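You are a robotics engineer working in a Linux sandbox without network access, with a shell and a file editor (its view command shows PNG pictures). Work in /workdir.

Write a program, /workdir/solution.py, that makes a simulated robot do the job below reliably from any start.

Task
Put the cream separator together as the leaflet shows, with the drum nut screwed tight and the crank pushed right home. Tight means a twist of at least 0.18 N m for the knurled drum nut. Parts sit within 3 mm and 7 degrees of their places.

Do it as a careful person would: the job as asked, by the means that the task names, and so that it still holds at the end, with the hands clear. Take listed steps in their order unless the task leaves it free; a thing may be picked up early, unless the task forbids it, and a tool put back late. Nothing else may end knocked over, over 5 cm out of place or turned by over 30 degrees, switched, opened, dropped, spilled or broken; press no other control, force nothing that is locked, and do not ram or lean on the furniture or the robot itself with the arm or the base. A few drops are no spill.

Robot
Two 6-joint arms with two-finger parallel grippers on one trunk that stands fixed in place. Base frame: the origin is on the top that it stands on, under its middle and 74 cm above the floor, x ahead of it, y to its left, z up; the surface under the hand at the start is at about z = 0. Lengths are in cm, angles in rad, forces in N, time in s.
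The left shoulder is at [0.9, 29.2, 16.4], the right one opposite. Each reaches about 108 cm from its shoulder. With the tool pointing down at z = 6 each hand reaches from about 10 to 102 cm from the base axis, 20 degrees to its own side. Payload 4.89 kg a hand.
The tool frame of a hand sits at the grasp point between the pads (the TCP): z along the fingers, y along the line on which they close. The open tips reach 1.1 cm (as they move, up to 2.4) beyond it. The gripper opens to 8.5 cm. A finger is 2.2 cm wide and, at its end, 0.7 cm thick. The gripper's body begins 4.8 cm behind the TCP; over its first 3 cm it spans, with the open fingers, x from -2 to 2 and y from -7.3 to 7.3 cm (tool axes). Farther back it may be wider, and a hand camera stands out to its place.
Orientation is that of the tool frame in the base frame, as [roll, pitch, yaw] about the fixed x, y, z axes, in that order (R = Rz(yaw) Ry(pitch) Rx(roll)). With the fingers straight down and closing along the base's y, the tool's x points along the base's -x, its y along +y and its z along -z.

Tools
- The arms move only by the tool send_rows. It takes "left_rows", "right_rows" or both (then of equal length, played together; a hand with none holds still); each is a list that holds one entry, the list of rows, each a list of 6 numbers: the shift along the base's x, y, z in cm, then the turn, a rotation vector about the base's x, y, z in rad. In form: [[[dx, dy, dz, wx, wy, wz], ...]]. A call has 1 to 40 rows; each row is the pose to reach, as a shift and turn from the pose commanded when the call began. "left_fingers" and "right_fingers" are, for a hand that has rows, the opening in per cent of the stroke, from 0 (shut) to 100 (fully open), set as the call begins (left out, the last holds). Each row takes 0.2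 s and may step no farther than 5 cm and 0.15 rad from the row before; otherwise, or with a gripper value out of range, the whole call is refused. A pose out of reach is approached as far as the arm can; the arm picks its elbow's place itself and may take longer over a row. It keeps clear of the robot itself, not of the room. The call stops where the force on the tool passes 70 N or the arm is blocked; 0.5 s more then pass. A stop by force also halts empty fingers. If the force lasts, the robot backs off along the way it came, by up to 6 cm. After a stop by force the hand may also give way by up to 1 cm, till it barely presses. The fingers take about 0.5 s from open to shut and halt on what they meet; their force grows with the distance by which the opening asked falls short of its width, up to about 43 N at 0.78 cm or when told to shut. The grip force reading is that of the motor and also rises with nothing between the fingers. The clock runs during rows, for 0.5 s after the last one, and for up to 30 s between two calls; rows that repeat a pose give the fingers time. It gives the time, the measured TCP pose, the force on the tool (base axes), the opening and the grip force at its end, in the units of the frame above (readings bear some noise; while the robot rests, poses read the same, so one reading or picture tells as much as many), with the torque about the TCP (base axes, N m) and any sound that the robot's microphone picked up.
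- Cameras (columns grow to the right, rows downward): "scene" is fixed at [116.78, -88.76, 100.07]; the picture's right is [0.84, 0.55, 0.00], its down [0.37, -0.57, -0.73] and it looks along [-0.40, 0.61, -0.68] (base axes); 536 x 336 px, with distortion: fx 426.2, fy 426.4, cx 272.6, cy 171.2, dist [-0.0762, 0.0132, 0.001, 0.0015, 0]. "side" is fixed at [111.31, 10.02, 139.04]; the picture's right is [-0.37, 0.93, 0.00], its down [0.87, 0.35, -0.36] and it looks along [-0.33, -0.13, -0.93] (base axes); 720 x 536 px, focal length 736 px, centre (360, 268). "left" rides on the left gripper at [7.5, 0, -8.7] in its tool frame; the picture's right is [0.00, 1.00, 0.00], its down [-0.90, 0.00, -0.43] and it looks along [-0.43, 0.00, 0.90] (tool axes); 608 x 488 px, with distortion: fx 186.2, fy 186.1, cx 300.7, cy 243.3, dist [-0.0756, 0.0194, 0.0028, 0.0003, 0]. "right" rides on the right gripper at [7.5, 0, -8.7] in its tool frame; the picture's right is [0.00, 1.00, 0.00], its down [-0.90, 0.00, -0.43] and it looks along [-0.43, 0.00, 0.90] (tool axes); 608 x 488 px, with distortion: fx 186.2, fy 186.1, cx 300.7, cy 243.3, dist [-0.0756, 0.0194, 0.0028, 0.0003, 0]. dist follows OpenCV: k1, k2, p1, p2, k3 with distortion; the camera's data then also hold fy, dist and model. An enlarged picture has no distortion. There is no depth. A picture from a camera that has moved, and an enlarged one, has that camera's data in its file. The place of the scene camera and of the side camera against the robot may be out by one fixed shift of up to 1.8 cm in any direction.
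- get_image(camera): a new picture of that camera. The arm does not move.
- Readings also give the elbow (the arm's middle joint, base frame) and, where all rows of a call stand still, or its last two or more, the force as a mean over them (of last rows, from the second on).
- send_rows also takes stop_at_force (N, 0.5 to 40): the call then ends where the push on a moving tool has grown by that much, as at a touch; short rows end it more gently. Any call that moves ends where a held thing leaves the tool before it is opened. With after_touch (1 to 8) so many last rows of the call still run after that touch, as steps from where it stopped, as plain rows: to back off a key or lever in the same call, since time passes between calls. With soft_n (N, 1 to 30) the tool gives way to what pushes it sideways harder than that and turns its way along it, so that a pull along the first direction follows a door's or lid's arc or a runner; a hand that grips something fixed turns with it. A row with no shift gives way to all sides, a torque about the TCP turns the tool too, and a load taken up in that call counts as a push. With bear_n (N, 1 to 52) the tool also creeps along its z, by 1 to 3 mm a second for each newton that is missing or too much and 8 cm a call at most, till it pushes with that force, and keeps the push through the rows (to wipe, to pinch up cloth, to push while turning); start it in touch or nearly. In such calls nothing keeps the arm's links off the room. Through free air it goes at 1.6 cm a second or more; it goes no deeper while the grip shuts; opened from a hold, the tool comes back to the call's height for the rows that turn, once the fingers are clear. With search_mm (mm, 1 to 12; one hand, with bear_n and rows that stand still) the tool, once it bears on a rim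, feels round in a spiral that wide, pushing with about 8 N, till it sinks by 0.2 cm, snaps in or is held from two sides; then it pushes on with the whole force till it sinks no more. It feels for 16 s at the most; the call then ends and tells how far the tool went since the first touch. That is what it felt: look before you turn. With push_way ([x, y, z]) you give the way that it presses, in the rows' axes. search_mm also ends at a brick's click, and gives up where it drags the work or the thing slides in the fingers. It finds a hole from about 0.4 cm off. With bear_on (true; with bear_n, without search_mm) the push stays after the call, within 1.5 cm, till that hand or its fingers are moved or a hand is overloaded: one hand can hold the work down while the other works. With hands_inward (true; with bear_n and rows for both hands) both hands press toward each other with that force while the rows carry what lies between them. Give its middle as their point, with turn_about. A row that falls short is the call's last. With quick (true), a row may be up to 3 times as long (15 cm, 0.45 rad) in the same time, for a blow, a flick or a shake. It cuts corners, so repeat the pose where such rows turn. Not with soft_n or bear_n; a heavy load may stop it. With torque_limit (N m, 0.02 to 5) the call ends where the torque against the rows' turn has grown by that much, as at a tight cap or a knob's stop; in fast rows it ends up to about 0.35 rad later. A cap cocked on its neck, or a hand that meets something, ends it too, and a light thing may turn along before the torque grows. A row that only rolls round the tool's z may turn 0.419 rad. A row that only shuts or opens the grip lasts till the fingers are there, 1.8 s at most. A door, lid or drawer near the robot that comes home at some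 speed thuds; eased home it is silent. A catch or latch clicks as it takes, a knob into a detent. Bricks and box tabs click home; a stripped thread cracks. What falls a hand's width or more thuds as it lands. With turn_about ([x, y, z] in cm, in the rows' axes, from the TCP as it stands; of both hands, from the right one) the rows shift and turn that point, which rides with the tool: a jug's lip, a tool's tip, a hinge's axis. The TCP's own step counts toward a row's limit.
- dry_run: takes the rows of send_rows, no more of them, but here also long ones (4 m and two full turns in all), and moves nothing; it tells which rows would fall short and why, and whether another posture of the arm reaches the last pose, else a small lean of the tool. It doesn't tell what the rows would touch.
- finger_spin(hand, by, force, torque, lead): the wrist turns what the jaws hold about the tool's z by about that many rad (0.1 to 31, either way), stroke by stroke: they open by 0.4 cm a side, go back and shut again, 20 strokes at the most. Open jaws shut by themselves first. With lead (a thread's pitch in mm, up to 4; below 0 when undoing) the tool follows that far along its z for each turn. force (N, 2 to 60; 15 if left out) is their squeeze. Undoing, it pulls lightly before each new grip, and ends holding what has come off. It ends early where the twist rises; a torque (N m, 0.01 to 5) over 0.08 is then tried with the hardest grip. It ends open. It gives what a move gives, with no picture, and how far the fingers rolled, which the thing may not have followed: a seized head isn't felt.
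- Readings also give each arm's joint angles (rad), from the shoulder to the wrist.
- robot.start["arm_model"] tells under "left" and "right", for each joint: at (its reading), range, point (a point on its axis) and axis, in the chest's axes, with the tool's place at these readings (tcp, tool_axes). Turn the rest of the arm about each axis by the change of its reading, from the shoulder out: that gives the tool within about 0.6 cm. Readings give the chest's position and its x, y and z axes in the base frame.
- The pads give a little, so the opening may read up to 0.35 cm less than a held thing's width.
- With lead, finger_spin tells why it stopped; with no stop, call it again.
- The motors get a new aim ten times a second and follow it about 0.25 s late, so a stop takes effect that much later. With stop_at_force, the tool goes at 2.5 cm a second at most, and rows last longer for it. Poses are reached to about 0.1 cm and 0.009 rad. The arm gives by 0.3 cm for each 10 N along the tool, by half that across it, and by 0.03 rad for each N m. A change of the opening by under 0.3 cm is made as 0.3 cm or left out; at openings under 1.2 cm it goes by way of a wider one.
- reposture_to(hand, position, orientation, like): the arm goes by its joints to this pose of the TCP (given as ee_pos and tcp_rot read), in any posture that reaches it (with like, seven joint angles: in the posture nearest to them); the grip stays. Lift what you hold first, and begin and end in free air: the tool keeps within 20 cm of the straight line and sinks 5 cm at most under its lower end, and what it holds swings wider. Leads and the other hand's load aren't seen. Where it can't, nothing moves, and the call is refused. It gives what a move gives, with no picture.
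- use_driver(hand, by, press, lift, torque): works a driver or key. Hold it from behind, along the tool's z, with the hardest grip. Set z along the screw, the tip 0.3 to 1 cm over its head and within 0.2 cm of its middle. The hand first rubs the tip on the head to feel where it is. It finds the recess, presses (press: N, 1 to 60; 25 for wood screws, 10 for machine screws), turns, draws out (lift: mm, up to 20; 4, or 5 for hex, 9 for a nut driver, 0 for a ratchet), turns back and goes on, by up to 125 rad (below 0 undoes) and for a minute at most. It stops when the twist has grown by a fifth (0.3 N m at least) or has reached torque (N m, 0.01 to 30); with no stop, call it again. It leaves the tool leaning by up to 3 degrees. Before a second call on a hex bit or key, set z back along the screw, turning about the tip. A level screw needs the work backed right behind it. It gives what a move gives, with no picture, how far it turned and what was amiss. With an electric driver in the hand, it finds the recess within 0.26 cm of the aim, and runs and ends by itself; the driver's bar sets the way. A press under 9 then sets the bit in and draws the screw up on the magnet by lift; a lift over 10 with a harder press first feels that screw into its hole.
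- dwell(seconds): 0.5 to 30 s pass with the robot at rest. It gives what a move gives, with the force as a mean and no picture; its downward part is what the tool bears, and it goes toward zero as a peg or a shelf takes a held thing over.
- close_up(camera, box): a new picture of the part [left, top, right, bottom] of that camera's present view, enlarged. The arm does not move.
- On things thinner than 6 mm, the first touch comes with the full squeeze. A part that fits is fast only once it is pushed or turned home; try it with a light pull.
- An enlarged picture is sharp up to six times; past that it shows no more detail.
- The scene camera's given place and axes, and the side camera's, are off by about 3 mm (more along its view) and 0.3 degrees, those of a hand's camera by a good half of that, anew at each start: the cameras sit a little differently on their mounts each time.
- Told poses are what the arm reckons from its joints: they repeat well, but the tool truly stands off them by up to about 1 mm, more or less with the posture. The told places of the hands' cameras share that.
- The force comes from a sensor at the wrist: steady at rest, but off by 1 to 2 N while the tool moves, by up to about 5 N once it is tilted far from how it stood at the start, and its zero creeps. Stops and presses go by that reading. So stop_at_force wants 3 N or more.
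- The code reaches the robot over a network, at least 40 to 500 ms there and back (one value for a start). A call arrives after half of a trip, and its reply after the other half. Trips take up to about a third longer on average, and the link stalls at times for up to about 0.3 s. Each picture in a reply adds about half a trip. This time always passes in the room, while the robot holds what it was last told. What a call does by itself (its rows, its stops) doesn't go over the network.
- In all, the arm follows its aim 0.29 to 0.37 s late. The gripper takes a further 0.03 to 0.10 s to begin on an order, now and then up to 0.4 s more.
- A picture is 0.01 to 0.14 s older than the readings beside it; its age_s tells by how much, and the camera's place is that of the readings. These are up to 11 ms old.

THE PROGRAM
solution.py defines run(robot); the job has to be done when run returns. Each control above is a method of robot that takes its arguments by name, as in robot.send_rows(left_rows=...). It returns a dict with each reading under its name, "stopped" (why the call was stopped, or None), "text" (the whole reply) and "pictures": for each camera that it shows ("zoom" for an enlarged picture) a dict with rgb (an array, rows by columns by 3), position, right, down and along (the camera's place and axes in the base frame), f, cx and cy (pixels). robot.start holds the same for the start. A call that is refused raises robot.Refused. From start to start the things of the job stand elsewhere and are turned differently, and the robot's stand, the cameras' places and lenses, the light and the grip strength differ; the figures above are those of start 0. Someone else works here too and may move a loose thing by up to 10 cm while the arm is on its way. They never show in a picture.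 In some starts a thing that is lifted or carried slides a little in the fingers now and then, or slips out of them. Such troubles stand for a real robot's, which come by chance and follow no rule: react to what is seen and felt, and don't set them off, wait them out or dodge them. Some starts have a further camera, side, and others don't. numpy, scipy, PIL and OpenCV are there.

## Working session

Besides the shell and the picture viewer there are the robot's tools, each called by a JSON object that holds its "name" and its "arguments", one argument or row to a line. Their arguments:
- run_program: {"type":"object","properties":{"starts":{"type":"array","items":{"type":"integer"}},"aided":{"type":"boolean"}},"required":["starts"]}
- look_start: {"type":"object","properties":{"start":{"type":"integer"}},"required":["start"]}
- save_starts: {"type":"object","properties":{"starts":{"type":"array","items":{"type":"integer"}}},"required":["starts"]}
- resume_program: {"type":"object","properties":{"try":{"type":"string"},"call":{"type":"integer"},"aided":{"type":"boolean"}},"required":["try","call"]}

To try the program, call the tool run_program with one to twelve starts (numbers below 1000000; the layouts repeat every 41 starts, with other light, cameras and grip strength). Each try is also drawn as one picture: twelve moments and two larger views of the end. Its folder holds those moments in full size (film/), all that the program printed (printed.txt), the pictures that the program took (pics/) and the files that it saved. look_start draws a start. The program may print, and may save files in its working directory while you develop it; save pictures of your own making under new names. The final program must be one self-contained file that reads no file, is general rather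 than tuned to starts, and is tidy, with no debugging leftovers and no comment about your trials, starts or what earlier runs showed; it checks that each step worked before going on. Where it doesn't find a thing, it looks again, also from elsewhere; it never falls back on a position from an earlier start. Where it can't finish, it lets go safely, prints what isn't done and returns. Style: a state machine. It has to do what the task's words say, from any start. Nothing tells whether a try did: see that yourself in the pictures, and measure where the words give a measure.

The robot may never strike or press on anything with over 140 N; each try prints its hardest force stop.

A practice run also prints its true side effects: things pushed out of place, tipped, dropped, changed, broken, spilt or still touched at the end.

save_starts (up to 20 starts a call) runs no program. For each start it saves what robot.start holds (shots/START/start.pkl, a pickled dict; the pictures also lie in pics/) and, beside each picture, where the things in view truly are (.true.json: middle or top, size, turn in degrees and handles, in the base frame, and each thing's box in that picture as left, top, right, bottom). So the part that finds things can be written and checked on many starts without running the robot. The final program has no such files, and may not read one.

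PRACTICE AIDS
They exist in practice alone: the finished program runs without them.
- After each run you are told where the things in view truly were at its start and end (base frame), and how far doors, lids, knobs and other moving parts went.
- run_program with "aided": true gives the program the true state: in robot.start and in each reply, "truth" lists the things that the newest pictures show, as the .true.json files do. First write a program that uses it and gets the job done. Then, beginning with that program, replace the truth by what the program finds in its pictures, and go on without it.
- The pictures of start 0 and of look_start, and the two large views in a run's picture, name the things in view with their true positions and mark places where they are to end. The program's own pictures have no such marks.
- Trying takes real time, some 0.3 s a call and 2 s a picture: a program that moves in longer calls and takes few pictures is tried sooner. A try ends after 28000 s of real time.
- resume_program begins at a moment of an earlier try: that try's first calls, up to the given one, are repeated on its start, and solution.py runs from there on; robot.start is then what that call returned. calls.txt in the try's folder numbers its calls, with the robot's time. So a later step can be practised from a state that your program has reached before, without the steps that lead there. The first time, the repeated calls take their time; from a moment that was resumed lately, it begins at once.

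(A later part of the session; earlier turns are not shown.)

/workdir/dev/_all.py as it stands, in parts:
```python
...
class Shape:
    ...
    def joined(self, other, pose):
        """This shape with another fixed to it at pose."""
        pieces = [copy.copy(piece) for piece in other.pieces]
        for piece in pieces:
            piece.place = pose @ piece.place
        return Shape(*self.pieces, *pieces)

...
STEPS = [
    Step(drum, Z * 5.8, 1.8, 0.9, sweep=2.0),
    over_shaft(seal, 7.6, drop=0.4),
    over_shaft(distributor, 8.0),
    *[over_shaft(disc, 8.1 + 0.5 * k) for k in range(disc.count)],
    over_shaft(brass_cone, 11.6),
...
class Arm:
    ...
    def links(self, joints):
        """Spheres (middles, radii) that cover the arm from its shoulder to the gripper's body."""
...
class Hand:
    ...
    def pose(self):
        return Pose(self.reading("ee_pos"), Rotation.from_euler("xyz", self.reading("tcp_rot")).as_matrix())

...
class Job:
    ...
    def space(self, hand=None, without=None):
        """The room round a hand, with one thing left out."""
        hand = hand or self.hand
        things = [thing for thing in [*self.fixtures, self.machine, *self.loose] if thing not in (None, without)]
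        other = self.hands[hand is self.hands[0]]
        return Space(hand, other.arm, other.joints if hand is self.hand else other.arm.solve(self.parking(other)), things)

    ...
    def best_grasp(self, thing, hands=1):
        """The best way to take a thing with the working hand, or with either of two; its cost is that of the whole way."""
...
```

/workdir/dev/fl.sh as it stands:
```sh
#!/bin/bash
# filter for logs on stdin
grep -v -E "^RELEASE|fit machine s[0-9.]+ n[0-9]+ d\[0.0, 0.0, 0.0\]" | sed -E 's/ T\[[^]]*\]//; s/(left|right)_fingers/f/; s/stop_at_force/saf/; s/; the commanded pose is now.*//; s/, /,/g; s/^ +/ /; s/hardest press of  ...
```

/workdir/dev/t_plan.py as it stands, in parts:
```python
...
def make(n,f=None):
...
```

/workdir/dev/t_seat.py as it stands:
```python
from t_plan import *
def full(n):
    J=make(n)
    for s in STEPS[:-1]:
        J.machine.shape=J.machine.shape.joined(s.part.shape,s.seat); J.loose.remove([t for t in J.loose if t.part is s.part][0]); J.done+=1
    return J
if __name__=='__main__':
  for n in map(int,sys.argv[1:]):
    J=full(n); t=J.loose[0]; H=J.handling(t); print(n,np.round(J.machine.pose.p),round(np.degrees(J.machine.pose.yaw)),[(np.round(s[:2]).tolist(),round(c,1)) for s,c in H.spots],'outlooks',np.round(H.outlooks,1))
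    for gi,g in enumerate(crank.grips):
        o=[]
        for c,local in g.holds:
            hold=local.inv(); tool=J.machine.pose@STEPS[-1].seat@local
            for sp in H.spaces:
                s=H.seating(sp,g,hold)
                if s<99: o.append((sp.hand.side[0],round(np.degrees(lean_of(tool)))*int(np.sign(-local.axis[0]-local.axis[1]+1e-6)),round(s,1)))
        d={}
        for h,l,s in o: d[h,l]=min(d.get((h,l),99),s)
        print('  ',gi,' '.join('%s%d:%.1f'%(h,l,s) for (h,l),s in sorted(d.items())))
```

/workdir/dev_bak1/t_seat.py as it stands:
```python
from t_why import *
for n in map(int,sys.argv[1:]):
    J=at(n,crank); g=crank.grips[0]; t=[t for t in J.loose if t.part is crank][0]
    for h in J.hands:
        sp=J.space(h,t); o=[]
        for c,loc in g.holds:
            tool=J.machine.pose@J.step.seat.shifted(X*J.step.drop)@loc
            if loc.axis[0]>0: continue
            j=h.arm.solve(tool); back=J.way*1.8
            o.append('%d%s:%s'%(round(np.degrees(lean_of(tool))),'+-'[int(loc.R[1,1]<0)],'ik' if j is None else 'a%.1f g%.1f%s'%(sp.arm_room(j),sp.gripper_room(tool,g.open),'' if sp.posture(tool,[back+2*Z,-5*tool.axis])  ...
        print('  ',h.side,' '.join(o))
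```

{"name": "run_program", "arguments": {
  "starts": [0,3,28,34],
  "aided": true
}}

```text
start 0: the program ran to its end; ended at 280 s after 137 calls; force stops 0; side effects: none; picture: runs/031_start0/film.png
truly, at the start (base frame, cm): separator stand middle [50.5, 7.9, 5.2], turned -86.0 degrees; drum bottom middle [29.4, -34.7, 4.9], turned 5.0 degrees; drum seal middle [39.4, -30.2, 1.9], turned 90.0 degrees; milk distributor middle [39.4, -21.8, 3.1], turned 90.0 degrees; cone disc middle [69.4, -41.7, 1.3], turned -25.0 degrees; cone disc middle [64.6, -30.2, 2.5], turned 90.0 degrees; cone disc middle [64.6, -21.8, 2.5], turned 90.0 degrees; cone disc middle [63.3, -3.6, 0.8], turned 178.0 degrees; cone disc middle [60.8, -42.4, 1.6], turned 70.0 degrees; cone disc middle [56.2, -30.2, 2.5], turned 90.0 degrees; cone disc middle [56.2, -21.8, 2.5], turned 90.0 degrees; brass cone middle [66.8, 5.6, 1.1], turned 143.0 degrees; drum hood middle [39.4, -13.4, 4.0], turned 90.0 degrees; milk float middle [47.5, -27.5, 1.8], turned -82.0 degrees; milk stopper middle [47.8, -21.8, 4.6], turned 90.0 degrees; separator crank middle [47.9, -13.5, 1.8], turned 90.0 degrees
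truly, at the end (base frame, cm): separator stand middle [50.5, 7.9, 5.2], turned -86.0 degrees; drum bottom middle [29.4, -34.7, 4.9], turned 5.0 degrees; drum seal middle [39.4, -30.2, 1.9], turned 90.0 degrees; milk distributor middle [39.4, -21.8, 3.1], turned 90.0 degrees; cone disc middle [69.4, -41.7, 1.3], turned -25.0 degrees; cone disc middle [64.7, -30.1, 2.5], turned 91.0 degrees; cone disc middle [64.6, -21.7, 2.5], turned 90.0 degrees; cone disc middle [63.3, -3.6, 0.8], turned 178.0 degrees; cone disc middle [60.8, -42.4, 1.6], turned 70.0 degrees; cone disc middle [56.2, -30.2, 2.5], turned 91.0 degrees; cone disc middle [56.2, -21.8, 2.5], turned 90.0 degrees; brass cone middle [66.8, 5.6, 1.1], turned 143.0 degrees; drum hood middle [39.4, -13.4, 4.0], turned 90.0 degrees; milk float middle [47.5, -27.5, 1.8], turned -82.0 degrees; milk stopper middle [47.8, -21.8, 4.6], turned 90.0 degrees; separator crank middle [47.9, -13.5, 1.8], turned 90.0 degrees

start 3: the program ran to its end; ended at 270 s after 137 calls; force stops 0; side effects: none; picture: runs/031_start3/film.png
truly, at the start (base frame, cm): separator stand middle [52.4, 9.5, 5.2], turned 25.0 degrees; drum bottom middle [36.1, -38.6, 5.7], turned 91.0 degrees; drum seal middle [35.9, -30.3, 1.9], turned 91.0 degrees; milk distributor middle [27.0, -32.8, 2.3], turned 176.0 degrees; cone disc middle [63.0, -42.2, 1.6], turned -164.0 degrees; cone disc middle [61.1, -29.6, 2.5], turned 91.0 degrees; cone disc middle [60.9, -21.2, 2.5], turned 91.0 degrees; cone disc middle [60.7, -12.8, 2.5], turned 91.0 degrees; cone disc middle [52.9, -43.8, 1.3], turned 42.0 degrees; cone disc middle [52.7, -29.8, 2.5], turned 91.0 degrees; cone disc middle [52.5, -21.4, 2.5], turned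 91.0 degrees; brass cone middle [52.3, -9.3, 1.9], turned 86.0 degrees; drum hood middle [35.4, 4.0, 3.2], turned -95.0 degrees; milk float middle [43.6, -32.1, 1.8], turned 179.0 degrees; milk stopper middle [44.1, -21.6, 4.6], turned 91.0 degrees; separator crank middle [44.0, -13.3, 1.8], turned 91.0 degrees
truly, at the end (base frame, cm): separator stand middle [52.4, 9.5, 5.2], turned 25.0 degrees; drum bottom middle [36.1, -38.6, 5.7], turned 91.0 degrees; drum seal middle [35.9, -30.3, 1.9], turned 92.0 degrees; milk distributor middle [27.0, -32.8, 2.3], turned 176.0 degrees; cone disc middle [63.0, -42.2, 1.6], turned -164.0 degrees; cone disc middle [61.1, -29.7, 2.5], turned 91.0 degrees; cone disc middle [60.9, -21.2, 2.5], turned 91.0 degrees; cone disc middle [60.7, -12.8, 2.5], turned 92.0 degrees; cone disc middle [52.9, -43.8, 1.3], turned 42.0 degrees; cone disc middle [52.6, -29.9, 2.5], turned 91.0 degrees; cone disc middle [52.5, -21.5, 2.5], turned 91.0 degrees; brass cone middle [52.3, -9.3, 1.9], turned 86.0 degrees; drum hood middle [35.4, 4.0, 3.2], turned -95.0 degrees; milk float middle [43.6, -32.1, 1.8], turned 179.0 degrees; milk stopper middle [44.1, -21.6, 4.6], turned 91.0 degrees; separator crank middle [44.0, -13.3, 1.8], turned 91.0 degrees

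start 28: the program ran to its end; ended at 261 s after 137 calls; force stops 0; side effects: none; picture: runs/031_start28/film.png
truly, at the start (base frame, cm): separator stand middle [44.7, 5.9, 5.2], turned -25.0 degrees; drum bottom middle [25.9, -42.3, 4.6], turned 20.0 degrees; drum seal middle [34.4, -30.2, 1.9], turned 90.0 degrees; milk distributor middle [36.7, -21.3, 3.1], turned -110.0 degrees; cone disc middle [59.6, -38.6, 2.5], turned 90.0 degrees; cone disc middle [59.6, -30.2, 2.5], turned 90.0 degrees; cone disc middle [59.6, -21.8, 2.5], turned 90.0 degrees; cone disc middle [55.1, -14.1, 1.6], turned 143.0 degrees; cone disc middle [50.2, -42.1, 1.6], turned 90.0 degrees; cone disc middle [51.2, -30.2, 2.5], turned 90.0 degrees; cone disc middle [51.2, -21.8, 2.5], turned 90.0 degrees; brass cone middle [60.7, -0.2, 1.1], turned 7.0 degrees; drum hood middle [33.3, -7.5, 3.7], turned -87.0 degrees; milk float middle [43.5, -34.6, 1.8], turned -8.0 degrees; milk stopper middle [44.3, -24.0, 1.4], turned -36.0 degrees; separator crank middle [42.9, -13.5, 1.8], turned 90.0 degrees
truly, at the end (base frame, cm): separator stand middle [44.7, 5.9, 5.2], turned -25.0 degrees; drum bottom middle [25.9, -42.3, 4.6], turned 20.0 degrees; drum seal middle [34.4, -30.2, 1.9], turned 90.0 degrees; milk distributor middle [36.7, -21.3, 3.1], turned -110.0 degrees; cone disc middle [59.6, -38.6, 2.5], turned 90.0 degrees; cone disc middle [59.6, -30.2, 2.5], turned 90.0 degrees; cone disc middle [59.6, -21.8, 2.5], turned 90.0 degrees; cone disc middle [55.1, -14.1, 1.6], turned 143.0 degrees; cone disc middle [50.2, -42.1, 1.6], turned 90.0 degrees; cone disc middle [51.3, -30.1, 2.5], turned 90.0 degrees; cone disc middle [51.1, -21.8, 2.5],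 turned 91.0 degrees; brass cone middle [60.7, -0.2, 1.1], turned 7.0 degrees; drum hood middle [33.3, -7.5, 3.7], turned -87.0 degrees; milk float middle [43.5, -34.6, 1.8], turned -8.0 degrees; milk stopper middle [44.3, -24.0, 1.4], turned -36.0 degrees; separator crank middle [42.9, -13.5, 1.8], turned 90.0 degrees

start 34: the program ran to its end; ended at 272 s after 137 calls; force stops 0; side effects: none; picture: runs/031_start34/film.png
truly, at the start (base frame, cm): separator stand middle [55.7, 9.4, 5.2], turned -112.0 degrees; drum bottom middle [40.8, -36.5, 5.7], turned 15.0 degrees; drum seal middle [44.4, -25.2, 1.9], turned 90.0 degrees; milk distributor middle [44.4, -16.8, 3.1], turned 90.0 degrees; cone disc middle [74.3, -32.6, 1.5], turned -15.0 degrees; cone disc middle [69.6, -25.2, 2.5], turned 90.0 degrees; cone disc middle [69.6, -16.8, 2.5], turned 90.0 degrees; cone disc middle [70.9, 0.3, 0.8], turned -49.0 degrees; cone disc middle [65.4, -31.9, 1.6], turned 88.0 degrees; cone disc middle [61.2, -25.2, 2.5], turned 90.0 degrees; cone disc middle [61.2, -16.8, 2.5], turned 90.0 degrees; brass cone middle [70.5, 14.9, 1.1], turned 66.0 degrees; drum hood middle [44.4, -8.4, 4.0], turned 90.0 degrees; milk float middle [52.8, -25.2, 1.8], turned 90.0 degrees; milk stopper middle [53.4, -19.5, 1.4], turned 126.0 degrees; separator crank middle [52.9, -8.5, 1.8], turned 90.0 degrees
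truly, at the end (base frame, cm): separator stand middle [55.7, 9.4, 5.2], turned -112.0 degrees; drum bottom middle [40.8, -36.5, 5.7], turned 15.0 degrees; drum seal middle [44.3, -25.3, 1.9], turned 90.0 degrees; milk distributor middle [44.4, -16.8, 3.1], turned 90.0 degrees; cone disc middle [74.3, -32.6, 1.5], turned -15.0 degrees; cone disc middle [69.6, -25.3, 2.5], turned 89.0 degrees; cone disc middle [69.7, -16.7, 2.5], turned 90.0 degrees; cone disc middle [70.9, 0.3, 0.8], turned -49.0 degrees; cone disc middle [65.4, -31.9, 1.6], turned 88.0 degrees; cone disc middle [61.2, -25.2, 2.5], turned 89.0 degrees; cone disc middle [61.2, -16.8, 2.5], turned 90.0 degrees; brass cone middle [70.5, 14.9, 1.1], turned 66.0 degrees; drum hood middle [44.4, -8.4, 4.0], turned 90.0 degrees; milk float middle [52.8, -25.2, 1.8], turned 90.0 degrees; milk stopper middle [53.4, -19.5, 1.4], turned 126.0 degrees; separator crank middle [52.9, -8.5, 1.8], turned 90.0 degrees
```

```bash
cd /workdir/runs; for r in 0 3 28 34; do echo == $r; grep -v "^ *c[0-9]" 031_start$r/log.txt | sed 's/, /,/g; s/ F \[[^]]*\]//; s/None//' | cut -c1-150; done
```

```text
== 0
[ 39.4 -30.2   1.9] 5.85
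at [39.44,-30.24,2.78] w 7.21 0.0 ([39.4,-30.2,1.9],0) [-0.0,0.0,-0.9]
grip 5.85 [39.44,-30.24,2.78] w 6.05 5.6 ([39.4,-30.2,1.9],1) [-0.0,0.0,-0.9]
  up 0.2 stopped in row 2 (right hand): the held thing left the tool; the commanded pose is now the measured one [39.38,-30.14,3.1] w 6.05 5.2 ([39.4,
  up 0.4 stopped in row 2 (right hand): the held thing left the tool; the commanded pose is now the measured one [39.44,-30.24,3.31] w 6.09 9.9 ([39.4
  up 0.6  [39.38,-30.14,3.52] w 6.05 3.5 ([39.4,-30.1,2.1],3) [0.0,0.0,-1.4]
  up 1.5 stopped in row 4 (right hand): the held thing left the tool; the commanded pose is now the measured one [39.4,-30.2,4.31] w 5.88 0.1 ([39.4,-
  up 5.0  [39.42,-30.23,7.88] w 5.88 0.1 ([39.4,-30.2,1.9],0) [-0.0,0.0,-6.0]
  back  [39.37,-30.19,4.88] w 5.88 0.0 ([39.4,-30.2,1.9],0) [0.0,-0.0,-3.0]
  open [39.39,-30.2,3.94] w 7.17 0.0 ([39.4,-30.2,1.9],0) [0.0,0.0,-2.0]
disc grip [64.65,-30.22,2.96] w 5.11 16.4 ([64.6,-30.2,2.5],1) [-0.1,0.0,-0.5]
  out  [64.6,-10.21,17.97] w 5.11 16.3 ([64.6,-10.2,17.5],1) [0.0,0.0,-0.5]
  back  [64.57,-30.23,5.98] w 5.11 16.4 ([64.6,-30.2,5.5],1) [0.0,0.0,-0.5]
disc grip [64.61,-21.8,3.03] w 5.11 25.6 ([64.6,-21.8,2.5],0) [-0.0,0.0,-0.5]
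  out  [64.61,-1.76,17.91] w 5.11 24.7 ([64.6,-1.8,17.4],0) [-0.0,-0.0,-0.5]
  back  [64.6,-21.83,6.01] w 5.11 25.4 ([64.6,-21.8,5.5],0) [0.0,0.0,-0.5]
disc grip [56.22,-30.2,2.98] w 5.11 42.8 ([56.2,-30.2,2.5],0) [-0.0,0.0,-0.5]
  out  [56.17,-10.23,17.93] w 5.11 42.4 ([56.2,-10.2,17.4],1) [0.0,0.0,-0.5]
  back  [56.22,-30.18,5.98] w 5.11 42.9 ([56.2,-30.2,5.5],1) [-0.0,-0.0,-0.5]
disc grip [56.27,-21.81,2.96] w 5.11 16.5 ([56.2,-21.8,2.5],1) [-0.1,0.0,-0.5]
  out  [56.19,-1.83,17.9] w 5.11 16.0 ([56.2,-1.8,17.5],0) [0.0,0.0,-0.4]
  back  [56.22,-21.79,6.03] w 5.11 16.6 ([56.2,-21.8,5.6],1) [-0.0,-0.0,-0.4]
disc grip [64.54,-30.24,3.0] w 5.11 16.5 ([64.6,-30.2,2.5],0) [0.1,0.0,-0.5]
  out  [64.58,-10.2,18.03] w 5.11 16.4 ([64.6,-10.1,17.5],0) [0.0,0.1,-0.5]
  back  [64.58,-30.21,5.93] w 5.11 20.2 ([64.7,-30.2,5.6],5) [0.1,0.0,-0.3]
  out  [64.56,-1.73,17.96] w 5.11 19.0 ([64.5,-1.8,17.5],1) [-0.1,-0.1,-0.5]
  back  [64.62,-21.87,6.03] w 5.11 18.8 ([64.6,-21.9,5.5],0) [-0.0,-0.0,-0.5]
  out  [56.2,-10.23,17.95] w 5.11 25.0 ([56.1,-10.2,17.5],1) [-0.1,0.0,-0.4]
  back  [56.18,-30.17,5.97] w 5.11 25.4 ([56.1,-30.2,5.5],0) [-0.1,-0.0,-0.5]
  out  [56.24,-1.79,17.99] w 5.11 42.9 ([56.2,-1.8,17.5],1) [-0.0,-0.0,-0.5]
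  back  [56.22,-21.84,5.96] w 5.11 42.9 ([56.2,-21.9,5.5],1) [-0.0,-0.1,-0.5]
  out  [64.59,-10.23,17.9] w 5.11 16.1 ([64.7,-10.2,17.5],2) [0.1,0.0,-0.4]
  back  [64.57,-30.26,6.03] w 5.11 16.5 ([64.7,-30.2,5.7],2) [0.1,0.1,-0.3]
  out  [64.54,-1.77,18.0] w 5.11 16.5 ([64.6,-1.7,17.6],0) [0.1,0.1,-0.4]
  back  [64.65,-21.85,5.93] w 5.08 19.7 ([64.6,-21.7,5.7],8) [-0.1,0.2,-0.2]
== 3
[ 35.9 -30.3   1.9] 5.85
at [35.92,-30.32,2.88] w 7.21 0.1 ([35.9,-30.3,1.9],0) [-0.0,0.0,-1.0]
grip 5.85 [35.91,-30.32,2.87] w 6.05 5.0 ([35.9,-30.3,2.0],1) [-0.0,0.0,-0.9]
  up 0.2 stopped in row 2 (right hand): the held thing left the tool; the commanded pose is now the measured one [35.95,-30.33,3.07] w 6.09 3.9 ([35.9
  up 0.4  [35.95,-30.32,3.29] w 6.09 4.5 ([35.9,-30.3,2.1],0) [-0.1,0.0,-1.2]
  up 0.6  [35.85,-30.27,3.49] w 6.05 5.2 ([35.8,-30.3,2.1],1) [-0.1,-0.0,-1.4]
  up 1.5 stopped in row 3 (right hand): the held thing left the tool; the commanded pose is now the measured one [35.9,-30.27,4.26] w 5.88 0.1 ([35.9,
  up 5.0  [35.86,-30.28,7.87] w 5.88 0.1 ([35.9,-30.3,1.9],0) [0.0,-0.0,-6.0]
  back  [35.97,-30.28,4.87] w 5.84 0.2 ([35.9,-30.3,1.9],0) [-0.1,-0.0,-3.0]
  open [35.89,-30.32,3.96] w 7.28 0.1 ([35.9,-30.3,1.9],0) [0.0,0.0,-2.1]
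disc grip [61.12,-29.57,3.0] w 5.11 20.4 ([61.1,-29.6,2.5],0) [-0.0,-0.0,-0.5]
  out  [61.03,-9.67,17.96] w 5.11 20.4 ([61.0,-9.7,17.5],1) [-0.0,-0.0,-0.5]
  back  [61.12,-29.6,6.01] w 5.11 20.3 ([61.1,-29.7,5.5],0) [-0.0,-0.1,-0.5]
disc grip [60.94,-21.28,2.97] w 5.11 24.8 ([60.9,-21.3,2.5],1) [-0.0,-0.0,-0.5]
  out  [60.89,-1.14,17.97] w 5.11 24.4 ([60.9,-1.2,17.5],1) [0.0,-0.1,-0.5]
  back  [60.94,-21.29,5.94] w 5.11 24.5 ([60.9,-21.3,5.5],1) [-0.0,-0.0,-0.4]
disc grip [60.69,-12.84,3.02] w 5.11 41.9 ([60.7,-12.9,2.5],1) [0.0,-0.1,-0.5]
  out  [60.69,7.27,17.96] w 5.11 41.9 ([60.7,7.2,17.5],1) [0.0,-0.1,-0.5]
  back  [60.75,-12.85,5.95] w 5.11 41.3 ([60.8,-12.9,5.5],1) [0.0,-0.1,-0.5]
disc grip [52.73,-29.78,2.96] w 5.11 20.6 ([52.7,-29.8,2.5],0) [-0.0,-0.0,-0.5]
  out  [52.65,-9.74,17.92] w 5.11 19.8 ([52.6,-9.8,17.5],1) [-0.0,-0.1,-0.4]
  back  [52.71,-29.83,5.94] w 5.11 20.8 ([52.7,-29.9,5.5],1) [-0.0,-0.1,-0.4]
disc grip [52.53,-21.41,2.97] w 5.11 20.3 ([52.5,-21.5,2.5],1) [-0.0,-0.1,-0.5]
  out  [52.41,-1.39,17.94] w 5.11 20.5 ([52.4,-1.4,17.5],1) [-0.0,-0.0,-0.4]
  back  [52.57,-21.35,5.96] w 5.11 20.5 ([52.5,-21.4,5.5],1) [-0.1,-0.0,-0.5]
  out  [61.07,-9.63,17.91] w 5.11 20.5 ([61.0,-9.7,17.4],0) [-0.1,-0.1,-0.5]
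  back  [61.12,-29.62,5.97] w 5.11 20.3 ([61.1,-29.7,5.5],0) [-0.0,-0.1,-0.5]
  out  [60.92,-1.14,18.07] w 5.11 24.7 ([61.0,-1.1,17.6],1) [0.1,0.0,-0.5]
  back  [60.93,-21.24,5.89] w 5.11 24.8 ([61.0,-21.2,5.5],1) [0.1,0.0,-0.4]
  out  [60.68,7.22,18.0] w 5.11 41.5 ([60.7,7.1,17.5],0) [0.0,-0.1,-0.5]
  back  [60.71,-12.87,5.94] w 5.11 42.3 ([60.7,-12.9,5.4],0) [-0.0,-0.0,-0.5]
  out  [52.67,-9.81,17.95] w 5.11 19.7 ([52.6,-9.9,17.5],0) [-0.1,-0.1,-0.4]
  back  [52.74,-29.83,5.95] w 5.11 19.7 ([52.7,-29.9,5.5],0) [-0.0,-0.1,-0.5]
  out  [52.52,-1.48,18.01] w 5.11 20.2 ([52.5,-1.5,17.6],1) [-0.0,-0.0,-0.4]
  back  [52.51,-21.37,5.93] w 5.11 19.7 ([52.5,-21.4,5.5],1) [-0.0,-0.0,-0.4]
== 28
[ 34.4 -30.2   1.9] 5.7
at [34.39,-30.2,2.87] w 7.2 0.0 ([34.4,-30.2,1.9],0) [0.0,0.0,-1.0]
grip 5.70 [34.39,-30.2,2.88] w 6.08 10.4 ([34.4,-30.2,1.9],0) [0.0,0.0,-1.0]
  up 0.2  [34.4,-30.21,3.1] w 6.08 10.2 ([34.4,-30.2,2.1],0) [0.0,0.0,-1.0]
  up 0.4  [34.39,-30.2,3.15] w 6.03 9.4 ([34.4,-30.2,2.1],0) [0.0,0.0,-1.0]
  up 0.6 stopped in row 2 (right hand): the held thing left the tool; the commanded pose is now the measured one [34.45,-30.2,3.56] w 6.01 6.3 ([34.4,
  up 1.5 stopped in row 4 (right hand): the held thing left the tool; the commanded pose is now the measured one [34.41,-30.2,4.43] w 5.73 0.0 ([34.4,
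  up 5.0  [34.37,-30.19,7.88] w 5.73 0.0 ([34.4,-30.2,1.9],0) [0.0,-0.0,-6.0]
  back  [34.41,-30.23,4.88] w 5.73 0.1 ([34.4,-30.2,1.9],0) [-0.0,0.0,-3.0]
  open [34.43,-30.24,4.05] w 7.2 0.1 ([34.4,-30.2,1.9],0) [-0.0,0.0,-2.2]
disc grip [59.59,-38.58,2.97] w 5.12 20.0 ([59.6,-38.6,2.5],0) [0.0,-0.0,-0.5]
  out  [59.59,-18.57,17.93] w 5.12 18.5 ([59.6,-18.6,17.5],1) [0.0,-0.0,-0.4]
  back  [59.62,-38.61,5.93] w 5.12 18.3 ([59.6,-38.6,5.5],1) [-0.0,0.0,-0.4]
disc grip [59.67,-30.25,2.99] w 5.12 24.5 ([59.6,-30.2,2.5],0) [-0.1,0.1,-0.5]
  out  [59.59,-10.2,18.01] w 5.12 24.9 ([59.5,-10.2,17.5],0) [-0.1,0.0,-0.5]
  back  [59.63,-30.22,5.95] w 5.12 24.4 ([59.6,-30.2,5.5],0) [-0.0,0.0,-0.5]
disc grip [59.62,-21.8,2.93] w 5.12 41.6 ([59.6,-21.8,2.5],0) [-0.0,0.0,-0.4]
  out  [59.59,-1.77,17.94] w 5.12 41.1 ([59.6,-1.8,17.5],0) [0.0,-0.0,-0.4]
  back  [59.62,-21.85,6.01] w 5.12 42.1 ([59.6,-21.8,5.6],0) [-0.0,0.1,-0.4]
disc grip [51.21,-30.25,2.94] w 5.12 19.7 ([51.2,-30.2,2.5],0) [-0.0,0.1,-0.4]
  out  [51.18,-10.2,18.03] w 5.12 20.2 ([51.2,-10.2,17.6],0) [0.0,0.0,-0.4]
  back  [51.24,-30.25,5.93] w 5.12 19.7 ([51.2,-30.2,5.5],1) [-0.0,0.1,-0.4]
disc grip [51.2,-21.82,3.05] w 5.12 20.3 ([51.2,-21.8,2.5],0) [0.0,0.0,-0.5]
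  out  [51.17,-1.7,17.96] w 5.12 19.4 ([51.2,-1.8,17.6],3) [0.0,-0.1,-0.4]
  back  [51.19,-21.86,5.97] w 5.12 20.1 ([51.2,-21.9,5.6],3) [0.0,-0.0,-0.4]
  out  [59.6,-18.62,17.98] w 5.12 20.8 ([59.6,-18.6,17.5],1) [0.0,0.0,-0.5]
  back  [59.55,-38.62,5.91] w 5.12 20.2 ([59.5,-38.6,5.4],0) [-0.0,0.0,-0.5]
  out  [59.55,-10.19,17.98] w 5.12 24.6 ([59.5,-10.2,17.5],1) [-0.0,-0.0,-0.5]
  back  [59.64,-30.21,5.91] w 5.12 23.7 ([59.6,-30.2,5.5],0) [-0.0,0.0,-0.4]
  out  [59.56,-1.76,17.91] w 5.12 41.7 ([59.5,-1.8,17.4],1) [-0.1,-0.0,-0.5]
  back  [59.59,-21.86,5.94] w 5.12 42.0 ([59.6,-21.9,5.5],0) [0.0,-0.0,-0.4]
  out  [51.16,-10.22,17.94] w 5.12 20.2 ([51.2,-10.1,17.4],1) [0.0,0.1,-0.5]
  back  [51.21,-30.18,5.97] w 5.12 20.5 ([51.3,-30.1,5.5],0) [0.1,0.1,-0.5]
  out  [51.18,-1.83,18.0] w 5.12 20.5 ([51.1,-1.9,17.5],1) [-0.1,-0.1,-0.5]
  back  [51.23,-21.79,5.96] w 5.12 20.8 ([51.2,-21.8,5.5],1) [-0.0,-0.0,-0.5]
== 34
[ 44.4 -25.2   1.9] 5.6
at [44.39,-25.14,2.9] w 7.2 0.1 ([44.4,-25.2,1.9],0) [0.0,-0.1,-1.0]
grip 5.60 [44.39,-25.14,2.91] w 6.08 9.2 ([44.4,-25.2,1.9],0) [0.0,-0.1,-1.0]
  up 0.2  [44.35,-25.24,3.01] w 6.08 9.6 ([44.4,-25.3,2.0],0) [0.0,-0.1,-1.0]
  up 0.4  [44.49,-25.21,3.3] w 6.01 8.1 ([44.5,-25.2,2.1],0) [0.0,0.0,-1.2]
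  up 0.6  [44.4,-25.13,3.48] w 5.92 7.7 ([44.4,-25.2,2.1],0) [0.0,-0.1,-1.4]
  up 1.5 stopped in row 4 (right hand): the held thing left the tool; the commanded pose is now the measured one [44.35,-25.22,4.35] w 5.56 0.0 ([44.3
  up 5.0  [44.37,-25.27,7.89] w 5.56 0.0 ([44.3,-25.3,1.9],0) [-0.1,-0.0,-6.0]
  back  [44.43,-25.16,4.89] w 5.56 0.1 ([44.3,-25.3,1.9],0) [-0.1,-0.1,-3.0]
  open [44.37,-25.2,4.09] w 7.15 0.1 ([44.3,-25.3,1.9],0) [-0.1,-0.1,-2.2]
disc grip [69.59,-25.18,3.04] w 5.12 19.5 ([69.6,-25.2,2.5],0) [0.0,-0.0,-0.5]
  out  [69.62,-5.24,17.97] w 5.12 19.3 ([69.7,-5.3,17.4],0) [0.1,-0.1,-0.6]
  back  [69.61,-25.17,5.93] w 5.12 18.5 ([69.6,-25.2,5.4],0) [-0.0,-0.0,-0.5]
disc grip [69.57,-16.76,2.97] w 5.12 18.4 ([69.6,-16.8,2.5],0) [0.0,-0.0,-0.5]
  out  [69.52,3.17,17.91] w 5.12 19.3 ([69.6,3.2,17.4],0) [0.1,0.0,-0.5]
  back  [69.63,-16.83,5.98] w 5.12 18.6 ([69.7,-16.8,5.5],0) [0.1,0.0,-0.5]
disc grip [61.22,-25.2,3.02] w 5.12 23.8 ([61.2,-25.2,2.5],0) [-0.0,0.0,-0.5]
  out  [61.13,-5.19,17.93] w 5.12 24.1 ([61.2,-5.2,17.4],1) [0.1,-0.0,-0.5]
  back  [61.22,-25.21,5.9] w 5.12 23.6 ([61.2,-25.2,5.4],1) [-0.0,0.0,-0.5]
disc grip [61.18,-16.8,3.0] w 5.12 18.8 ([61.2,-16.8,2.5],0) [0.0,0.0,-0.5]
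  out  [61.19,3.24,17.96] w 5.12 18.1 ([61.2,3.2,17.5],0) [0.0,-0.0,-0.5]
  back  [61.21,-16.82,5.94] w 5.12 18.4 ([61.2,-16.8,5.5],0) [-0.0,0.0,-0.4]
disc grip [69.61,-25.16,3.01] w 5.12 18.8 ([69.6,-25.3,2.5],2) [-0.0,-0.1,-0.5]
  out  [69.61,-5.25,17.92] w 5.12 17.7 ([69.6,-5.3,17.4],2) [-0.0,-0.0,-0.5]
  back  [69.61,-25.16,5.99] w 5.12 17.5 ([69.6,-25.3,5.5],2) [-0.0,-0.1,-0.5]
  out  [69.56,3.27,17.89] w 5.12 19.0 ([69.6,3.3,17.4],0) [0.0,0.0,-0.5]
  back  [69.64,-16.84,5.97] w 5.12 19.0 ([69.7,-16.8,5.4],0) [0.1,0.0,-0.6]
  out  [61.23,-5.21,17.95] w 5.12 18.6 ([61.2,-5.2,17.5],1) [-0.0,0.0,-0.4]
  back  [61.2,-25.19,6.01] w 5.12 18.3 ([61.2,-25.2,5.6],0) [0.0,-0.0,-0.4]
  out  [61.21,3.19,17.97] w 5.12 24.1 ([61.3,3.2,17.5],3) [0.1,0.0,-0.5]
  back  [61.25,-16.84,5.98] w 5.12 23.4 ([61.3,-16.8,5.6],3) [0.0,0.0,-0.4]
  out  [69.59,-5.21,17.91] w 5.12 18.4 ([69.6,-5.4,17.4],4) [0.0,-0.2,-0.5]
  back  [69.66,-25.25,5.93] w 5.12 18.3 ([69.6,-25.4,5.5],5) [-0.1,-0.1,-0.4]
  out  [69.58,3.29,17.95] w 5.12 18.4 ([69.7,3.3,17.5],0) [0.1,0.0,-0.4]
  back  [69.58,-16.85,6.0] w 5.12 18.8 ([69.6,-16.8,5.5],1) [0.0,0.1,-0.5]
```

```bash
cd /workdir/dev
ls ../runs/030_start3/film ../runs/030_start28/film; grep -n "leant" ../runs/030_start3/printed.txt | head -3 | cut -c1-200; grep -A12 "^CHOOSE crank" ../runs/030_start3/printed.txt | head -24 | ./fl.sh; grep -A3 "^SURVEY" ../runs/030_start3/printed.txt | head -0; grep "missing \[" ../runs/030_start3/printed.txt | head -1
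```

```text
../runs/030_start28/film:
00_0s.png
01_33s.png
02_73s.png
03_131s.png
04_186s.png
05_238s.png
06_338s.png
07_428s.png
08_603s.png
09_787s.png
10_1060s.png
11_1181s.png

../runs/030_start3/film:
00_0s.png
01_41s.png
02_68s.png
03_140s.png
04_198s.png
05_284s.png
06_360s.png
07_503s.png
08_759s.png
09_996s.png
10_1108s.png
11_1237s.png
579:    c384  {stop_at_force: 4.0} -> [44.8, -14.81, 4.21] w1.57 F[0.2, -0.5, -0.2] T[0.07, 0.07, -0.03]  the left forearm leant on something, up to 21 N
580:    c385  {} -> [46.38, -14.71, 6.37] w1.57 F[-0.8, -0.6, -0.7] T[0.08, -0.02, -0.05]  the left forearm leant on something, up to 20 N
585:    c386  {left_fingers: 18.82} -> [48.29, -14.61, 9.29] w1.57 F[-0.4, -0.6, -0.5] T[0.07, 0.02, -0.04]  the left upper arm leant on something, up to 5 N
CHOOSE crank left t=971 c378
 plan left cost 5.30 lean 35 [44.65,-14.52,4.23] j [0.6,0.8,1.2,1.5,1.2,0.5] cpu 1.0
APPROACH crank left t=971 c378
 c379  {f: 18.82} -> [48.36,-14.22,9.57] w1.57 F[0.0,-0.8,-1.0]  
 fit crank s0.68 n263 d[0.06,-0.14,-0.52] -> [46.47,-16.66,1.73] y91 t90.6 err [-0.01,-0.12,-0.06] t90 #163
 fit crank s0.64 n528 d[0.05,0.01,0.15] -> [46.51,-16.66,1.88] y92 t89.5 err [0.02,-0.13,0.04] t90 #164
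 plan left cost 5.20 lean 34 [44.72,-14.74,3.91] j [0.6,0.8,1.2,1.5,1.2,0.6] cpu 1.4
GRIP crank left t=980 c382
 c383  {f: 18.82} -> [47.05,-14.68,7.28] w1.57 F[0.3,-0.6,-0.6]  
 c384  {saf: 4.0} -> [44.8,-14.81,4.21] w1.57 F[0.2,-0.5,-0.2]  the left forearm leant on something,up to 21 N
 c385  {} -> [46.38,-14.71,6.37] w1.57 F[-0.8,-0.6,-0.7]  the left forearm leant on something,up to 20 N
crank: the fingers missed it
CHOOSE crank left t=989 c385
 plan left cost 5.40 lean 34 [44.72,-14.74,3.91] j [0.6,0.8,1.2,1.5,1.2,-2.6] cpu 0.9
APPROACH crank left t=989 c385
 c386  {f: 18.82} -> [48.29,-14.61,9.29] w1.57 F[-0.4,-0.6,-0.5]  the left upper arm leant on something,up to 5 N
 c387  {f: 18.82} -> [48.43,-14.61,9.38] w1.57 F[0.0,-0.9,-0.8]  the left upper arm leant on something,up to 11 N
 fit crank s0.76 n230 d[-0.02,-0.02,-0.11] -> [46.49,-16.67,1.77] y91 t89.5 err [0.01,-0.14,-0.03] t90 #165
 c389  {} -> [48.36,-11.88,9.37] w1.57 F[0.0,-0.7,-1.0]  the left upper arm leant on something,up to 6 N
 fit crank s0.67 n541 d[-0.02,-0.0,-0.01] -> [46.47,-16.68,1.76] y91 t89.6 err [-0.01,-0.14,-0.03] t90 #166
 plan left cost 5.58 lean 35 [44.69,-14.79,3.81] j [0.6,0.8,1.2,1.5,1.2,-2.6] cpu 1.4
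GRIP crank left t=1000 c390
 c391  {f: 18.82} -> [46.98,-14.73,7.2] w1.57 F[0.1,-0.5,-0.4]  
 c392  {saf: 4.0} -> [44.82,-14.83,4.08] w1.57 F[-0.3,-0.6,-0.4]  the left forearm leant on something,up to 23 N
   stand [50.31, 8.66, 0.05] y25 t0.0 0.39; leaflet [27.06, 0.05, -0.02] y-3 t0.0 0.43; mat [46.91, 34.41, 0.06] y-0 t0.0 0.41; tray [35.76, -30.1, 0.12] y2 t0.0 0.46; tub [23.78, 58.79, 0.01] y-5 t0.0 0.16; pedestal [35.76, -30.1, 0.12] y2 t0.0 1.00; hood [35.27, 3.89, 0.14] y3 t0.4 0.78; seal [35.78, -30.11, 1.98] y-0 t0.7 0.74; float chamber [25.63, 29.34, 0.09] y1 t1.1 0.70; cone disc [60.93, -29.42, 1.79] y0 t0.3 0.67; drum bottom [36.0, -38.48, 1.0] y4 t0.5 0.67; cone disc [52.57, -29.66, 1.77] y-0 t0.7 0.67; cream spout [49.08, 28.88, 0.98] y90 t0.2 0.67; cone disc [52.33, -21.27, 1.82] y-0 t0.1 0.66; cone disc [60.7, -21.04, 1.77] y-0 t0.3 0.65; cone disc [60.47, -12.66, 1.81] y-0 t0.9 0.65; drum nut [42.77, -36.96, 1.02] y-1 t5.3 0.63; brass cone [52.08, -9.21, 1.03] y0 t0.6 0.58; tank [37.08, 39.51, 0.61] y-5 t1.2 0.57; cone disc [62.88, -42.06, 0.81] y0 t0.2 0.56; crank [46.41, -16.52, 2.26] y91 t90.3 0.53; steel spout [62.42, 39.81, 0.8] y99 t0.5 0.53; distributor [26.88, -32.68, 0.24] y0 t0.9 0.52; cone disc [52.73, -43.5, 0.61] y0 t12.7 0.52; float [43.39, -31.92, 1.04] y1 t1.9 0.51; stopper [44.0, -21.64, 0.92] y93 t0.3 0.47 missing []
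```

View /workdir/runs/030_start3/film.png

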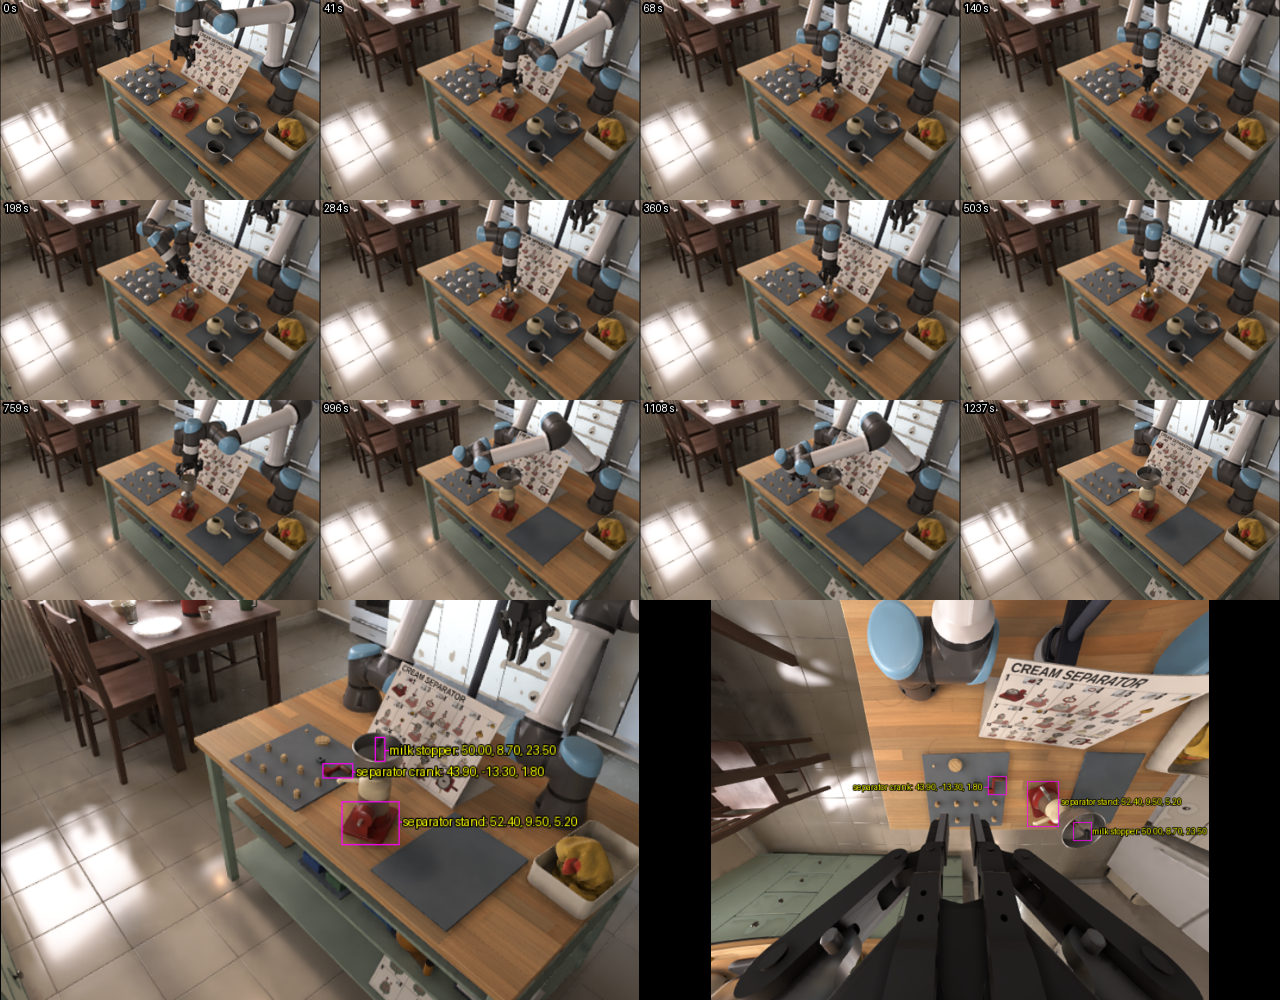

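```bash
cd /workdir/dev; cat > t_armov.py <<'E'
from t_plan import *
from t_seat import full
import t_seat
J=make(3,'/workdir/runs/030_start3/found.pkl')
for s in STEPS[:-1]:
    J.machine.shape=J.machine.shape.joined(s.part.shape,s.seat); J.loose.remove([t for t in J.loose if t.part is s.part][0]); J.done+=1
t=J.loose[0]; t.pose.p[2]=1.8
p=J.best_grasp(t,2); print(p.hand.side,p.tool.p,p.joints,p.cost)
sp=J.space(p.hand,t); m,r=p.hand.arm.links(p.joints)
print(np.round(np.c_[m,r,sp.solid.query(m)[0]-r,sp.paper.query(m)[0]-r],1)[18:])
E
python3 t_armov.py; python3 -c "
import cv2
a=cv2.imread('/workdir/runs/030_start3/film/09_996s.png'); print(a.shape); b=cv2.imread('/workdir/runs/030_start3/film/10_1108s.png')
import numpy as np
cv2.imwrite('/workdir/pics/m.png',cv2.resize(np.hstack([a[10:240,150:480],b[10:240,150:480]]),None,fx=2,fy=2,interpolation=cv2.INTER_CUBIC))"
```

```text
left [ 44.64947764 -14.52344708   3.77382372] [0.63333327 0.81984653 1.2050515  1.53511206 1.17777751 0.54509046] 6.320835698446361
[[ 16.   26.5  32.5   5.   27.7   3.8]
 [ 17.9  26.1  34.1   5.   26.4   5.6]
 [ 19.7  25.6  35.7   5.   25.2   7.5]
 [ 21.5  25.2  37.4   5.   24.1   9.7]
 [ 23.3  24.8  39.    5.   23.3  11.9]
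 [ 25.2  24.3  40.6   5.   22.6  14.2]
 [ 27.   23.9  42.2   5.   22.2  16.5]
 [ 28.8  23.5  43.8   5.   21.9  18.8]
 [ 30.6  23.   45.4   5.   21.9  21.2]
 [ 30.   22.2  45.4   5.5  21.4  20.3]
 [ 31.5  24.2  45.4   5.5  21.4  21.4]
 [ 32.9  26.1  45.4   5.5  21.6  22.7]
 [ 34.3  28.1  45.4   5.5  21.9  24.1]
 [ 35.8  30.   45.4   5.5  22.4  25.6]
 [ 37.2  32.   45.4   5.5  23.   27.2]
 [ 38.4  33.6  45.4   3.9  25.2  30.2]
 [ 39.6  31.7  44.4   3.9  23.   30. ]
 [ 40.8  29.9  43.4   3.9  20.7  29.9]
 [ 42.   28.   42.4   3.9  18.5  30. ]
 [ 43.2  26.2  41.4   3.9  16.4  30.2]
 [ 44.4  24.4  40.3   3.9  14.3  30.6]
 [ 45.7  22.5  39.3   3.9  12.3  31. ]
 [ 46.9  20.7  38.3   3.9  10.5  31.6]
 [ 48.1  18.8  37.3   3.9   8.8  32.2]
 [ 49.3  17.   36.3   3.9   7.3  32.8]
 [ 50.5  15.1  35.3   3.9   5.9  33.4]
 [ 51.7  13.3  34.3   3.9   4.   34.1]
 [ 52.9  11.4  33.3   3.9   2.6  34.7]
 [ 54.2   9.6  32.3   3.9   1.7  35.3]
 [ 55.4   7.7  31.2   3.9   1.5  35.9]
 [ 56.6   5.9  30.2   3.9   1.1  36.5]
 [ 57.8   4.   29.2   3.9   0.7  37.1]
 [ 59.    2.2  28.2   3.9   1.3  37.8]
 [ 59.    2.2  28.2   4.3   0.9  37.4]
 [ 57.8   0.5  28.2   4.3   1.   36.3]
 [ 56.5  -1.2  28.2   4.3   1.5  35.3]
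 [ 55.3  -2.9  28.2   4.3   2.3  34.3]
 [ 54.   -4.6  28.2   4.3   3.4  33.3]
 [ 52.7  -6.3  28.2   4.3   4.7  32.3]
 [ 51.5  -8.1  28.2   4.3   6.1  31.3]
 [ 51.5  -8.1  28.2   4.3   6.1  31.3]
 [ 52.9  -9.1  27.3   4.3   7.   32.1]
 [ 54.3 -10.1  26.3   4.3   8.2  32.9]
 [ 55.8 -11.2  25.4   4.3   9.5  33.7]
 [ 57.2 -12.2  24.5   4.3  10.9  34.5]
 [ 58.6 -13.3  23.5   4.3  12.4  35.3]
 [ 59.8 -13.2  25.1   4.3  12.7  37.1]
 [ 58.4 -13.3  23.2   4.3  12.4  34.9]
 [ 57.  -13.4  21.2   4.3  11.7  32.8]
 [ 55.6 -13.5  19.3   4.3  10.8  30.6]
 [ 54.2 -13.7  17.3   4.3   9.8  28.4]
 [ 52.8 -13.8  15.4   4.3   7.8  26.2]]
(400, 640, 3)
```

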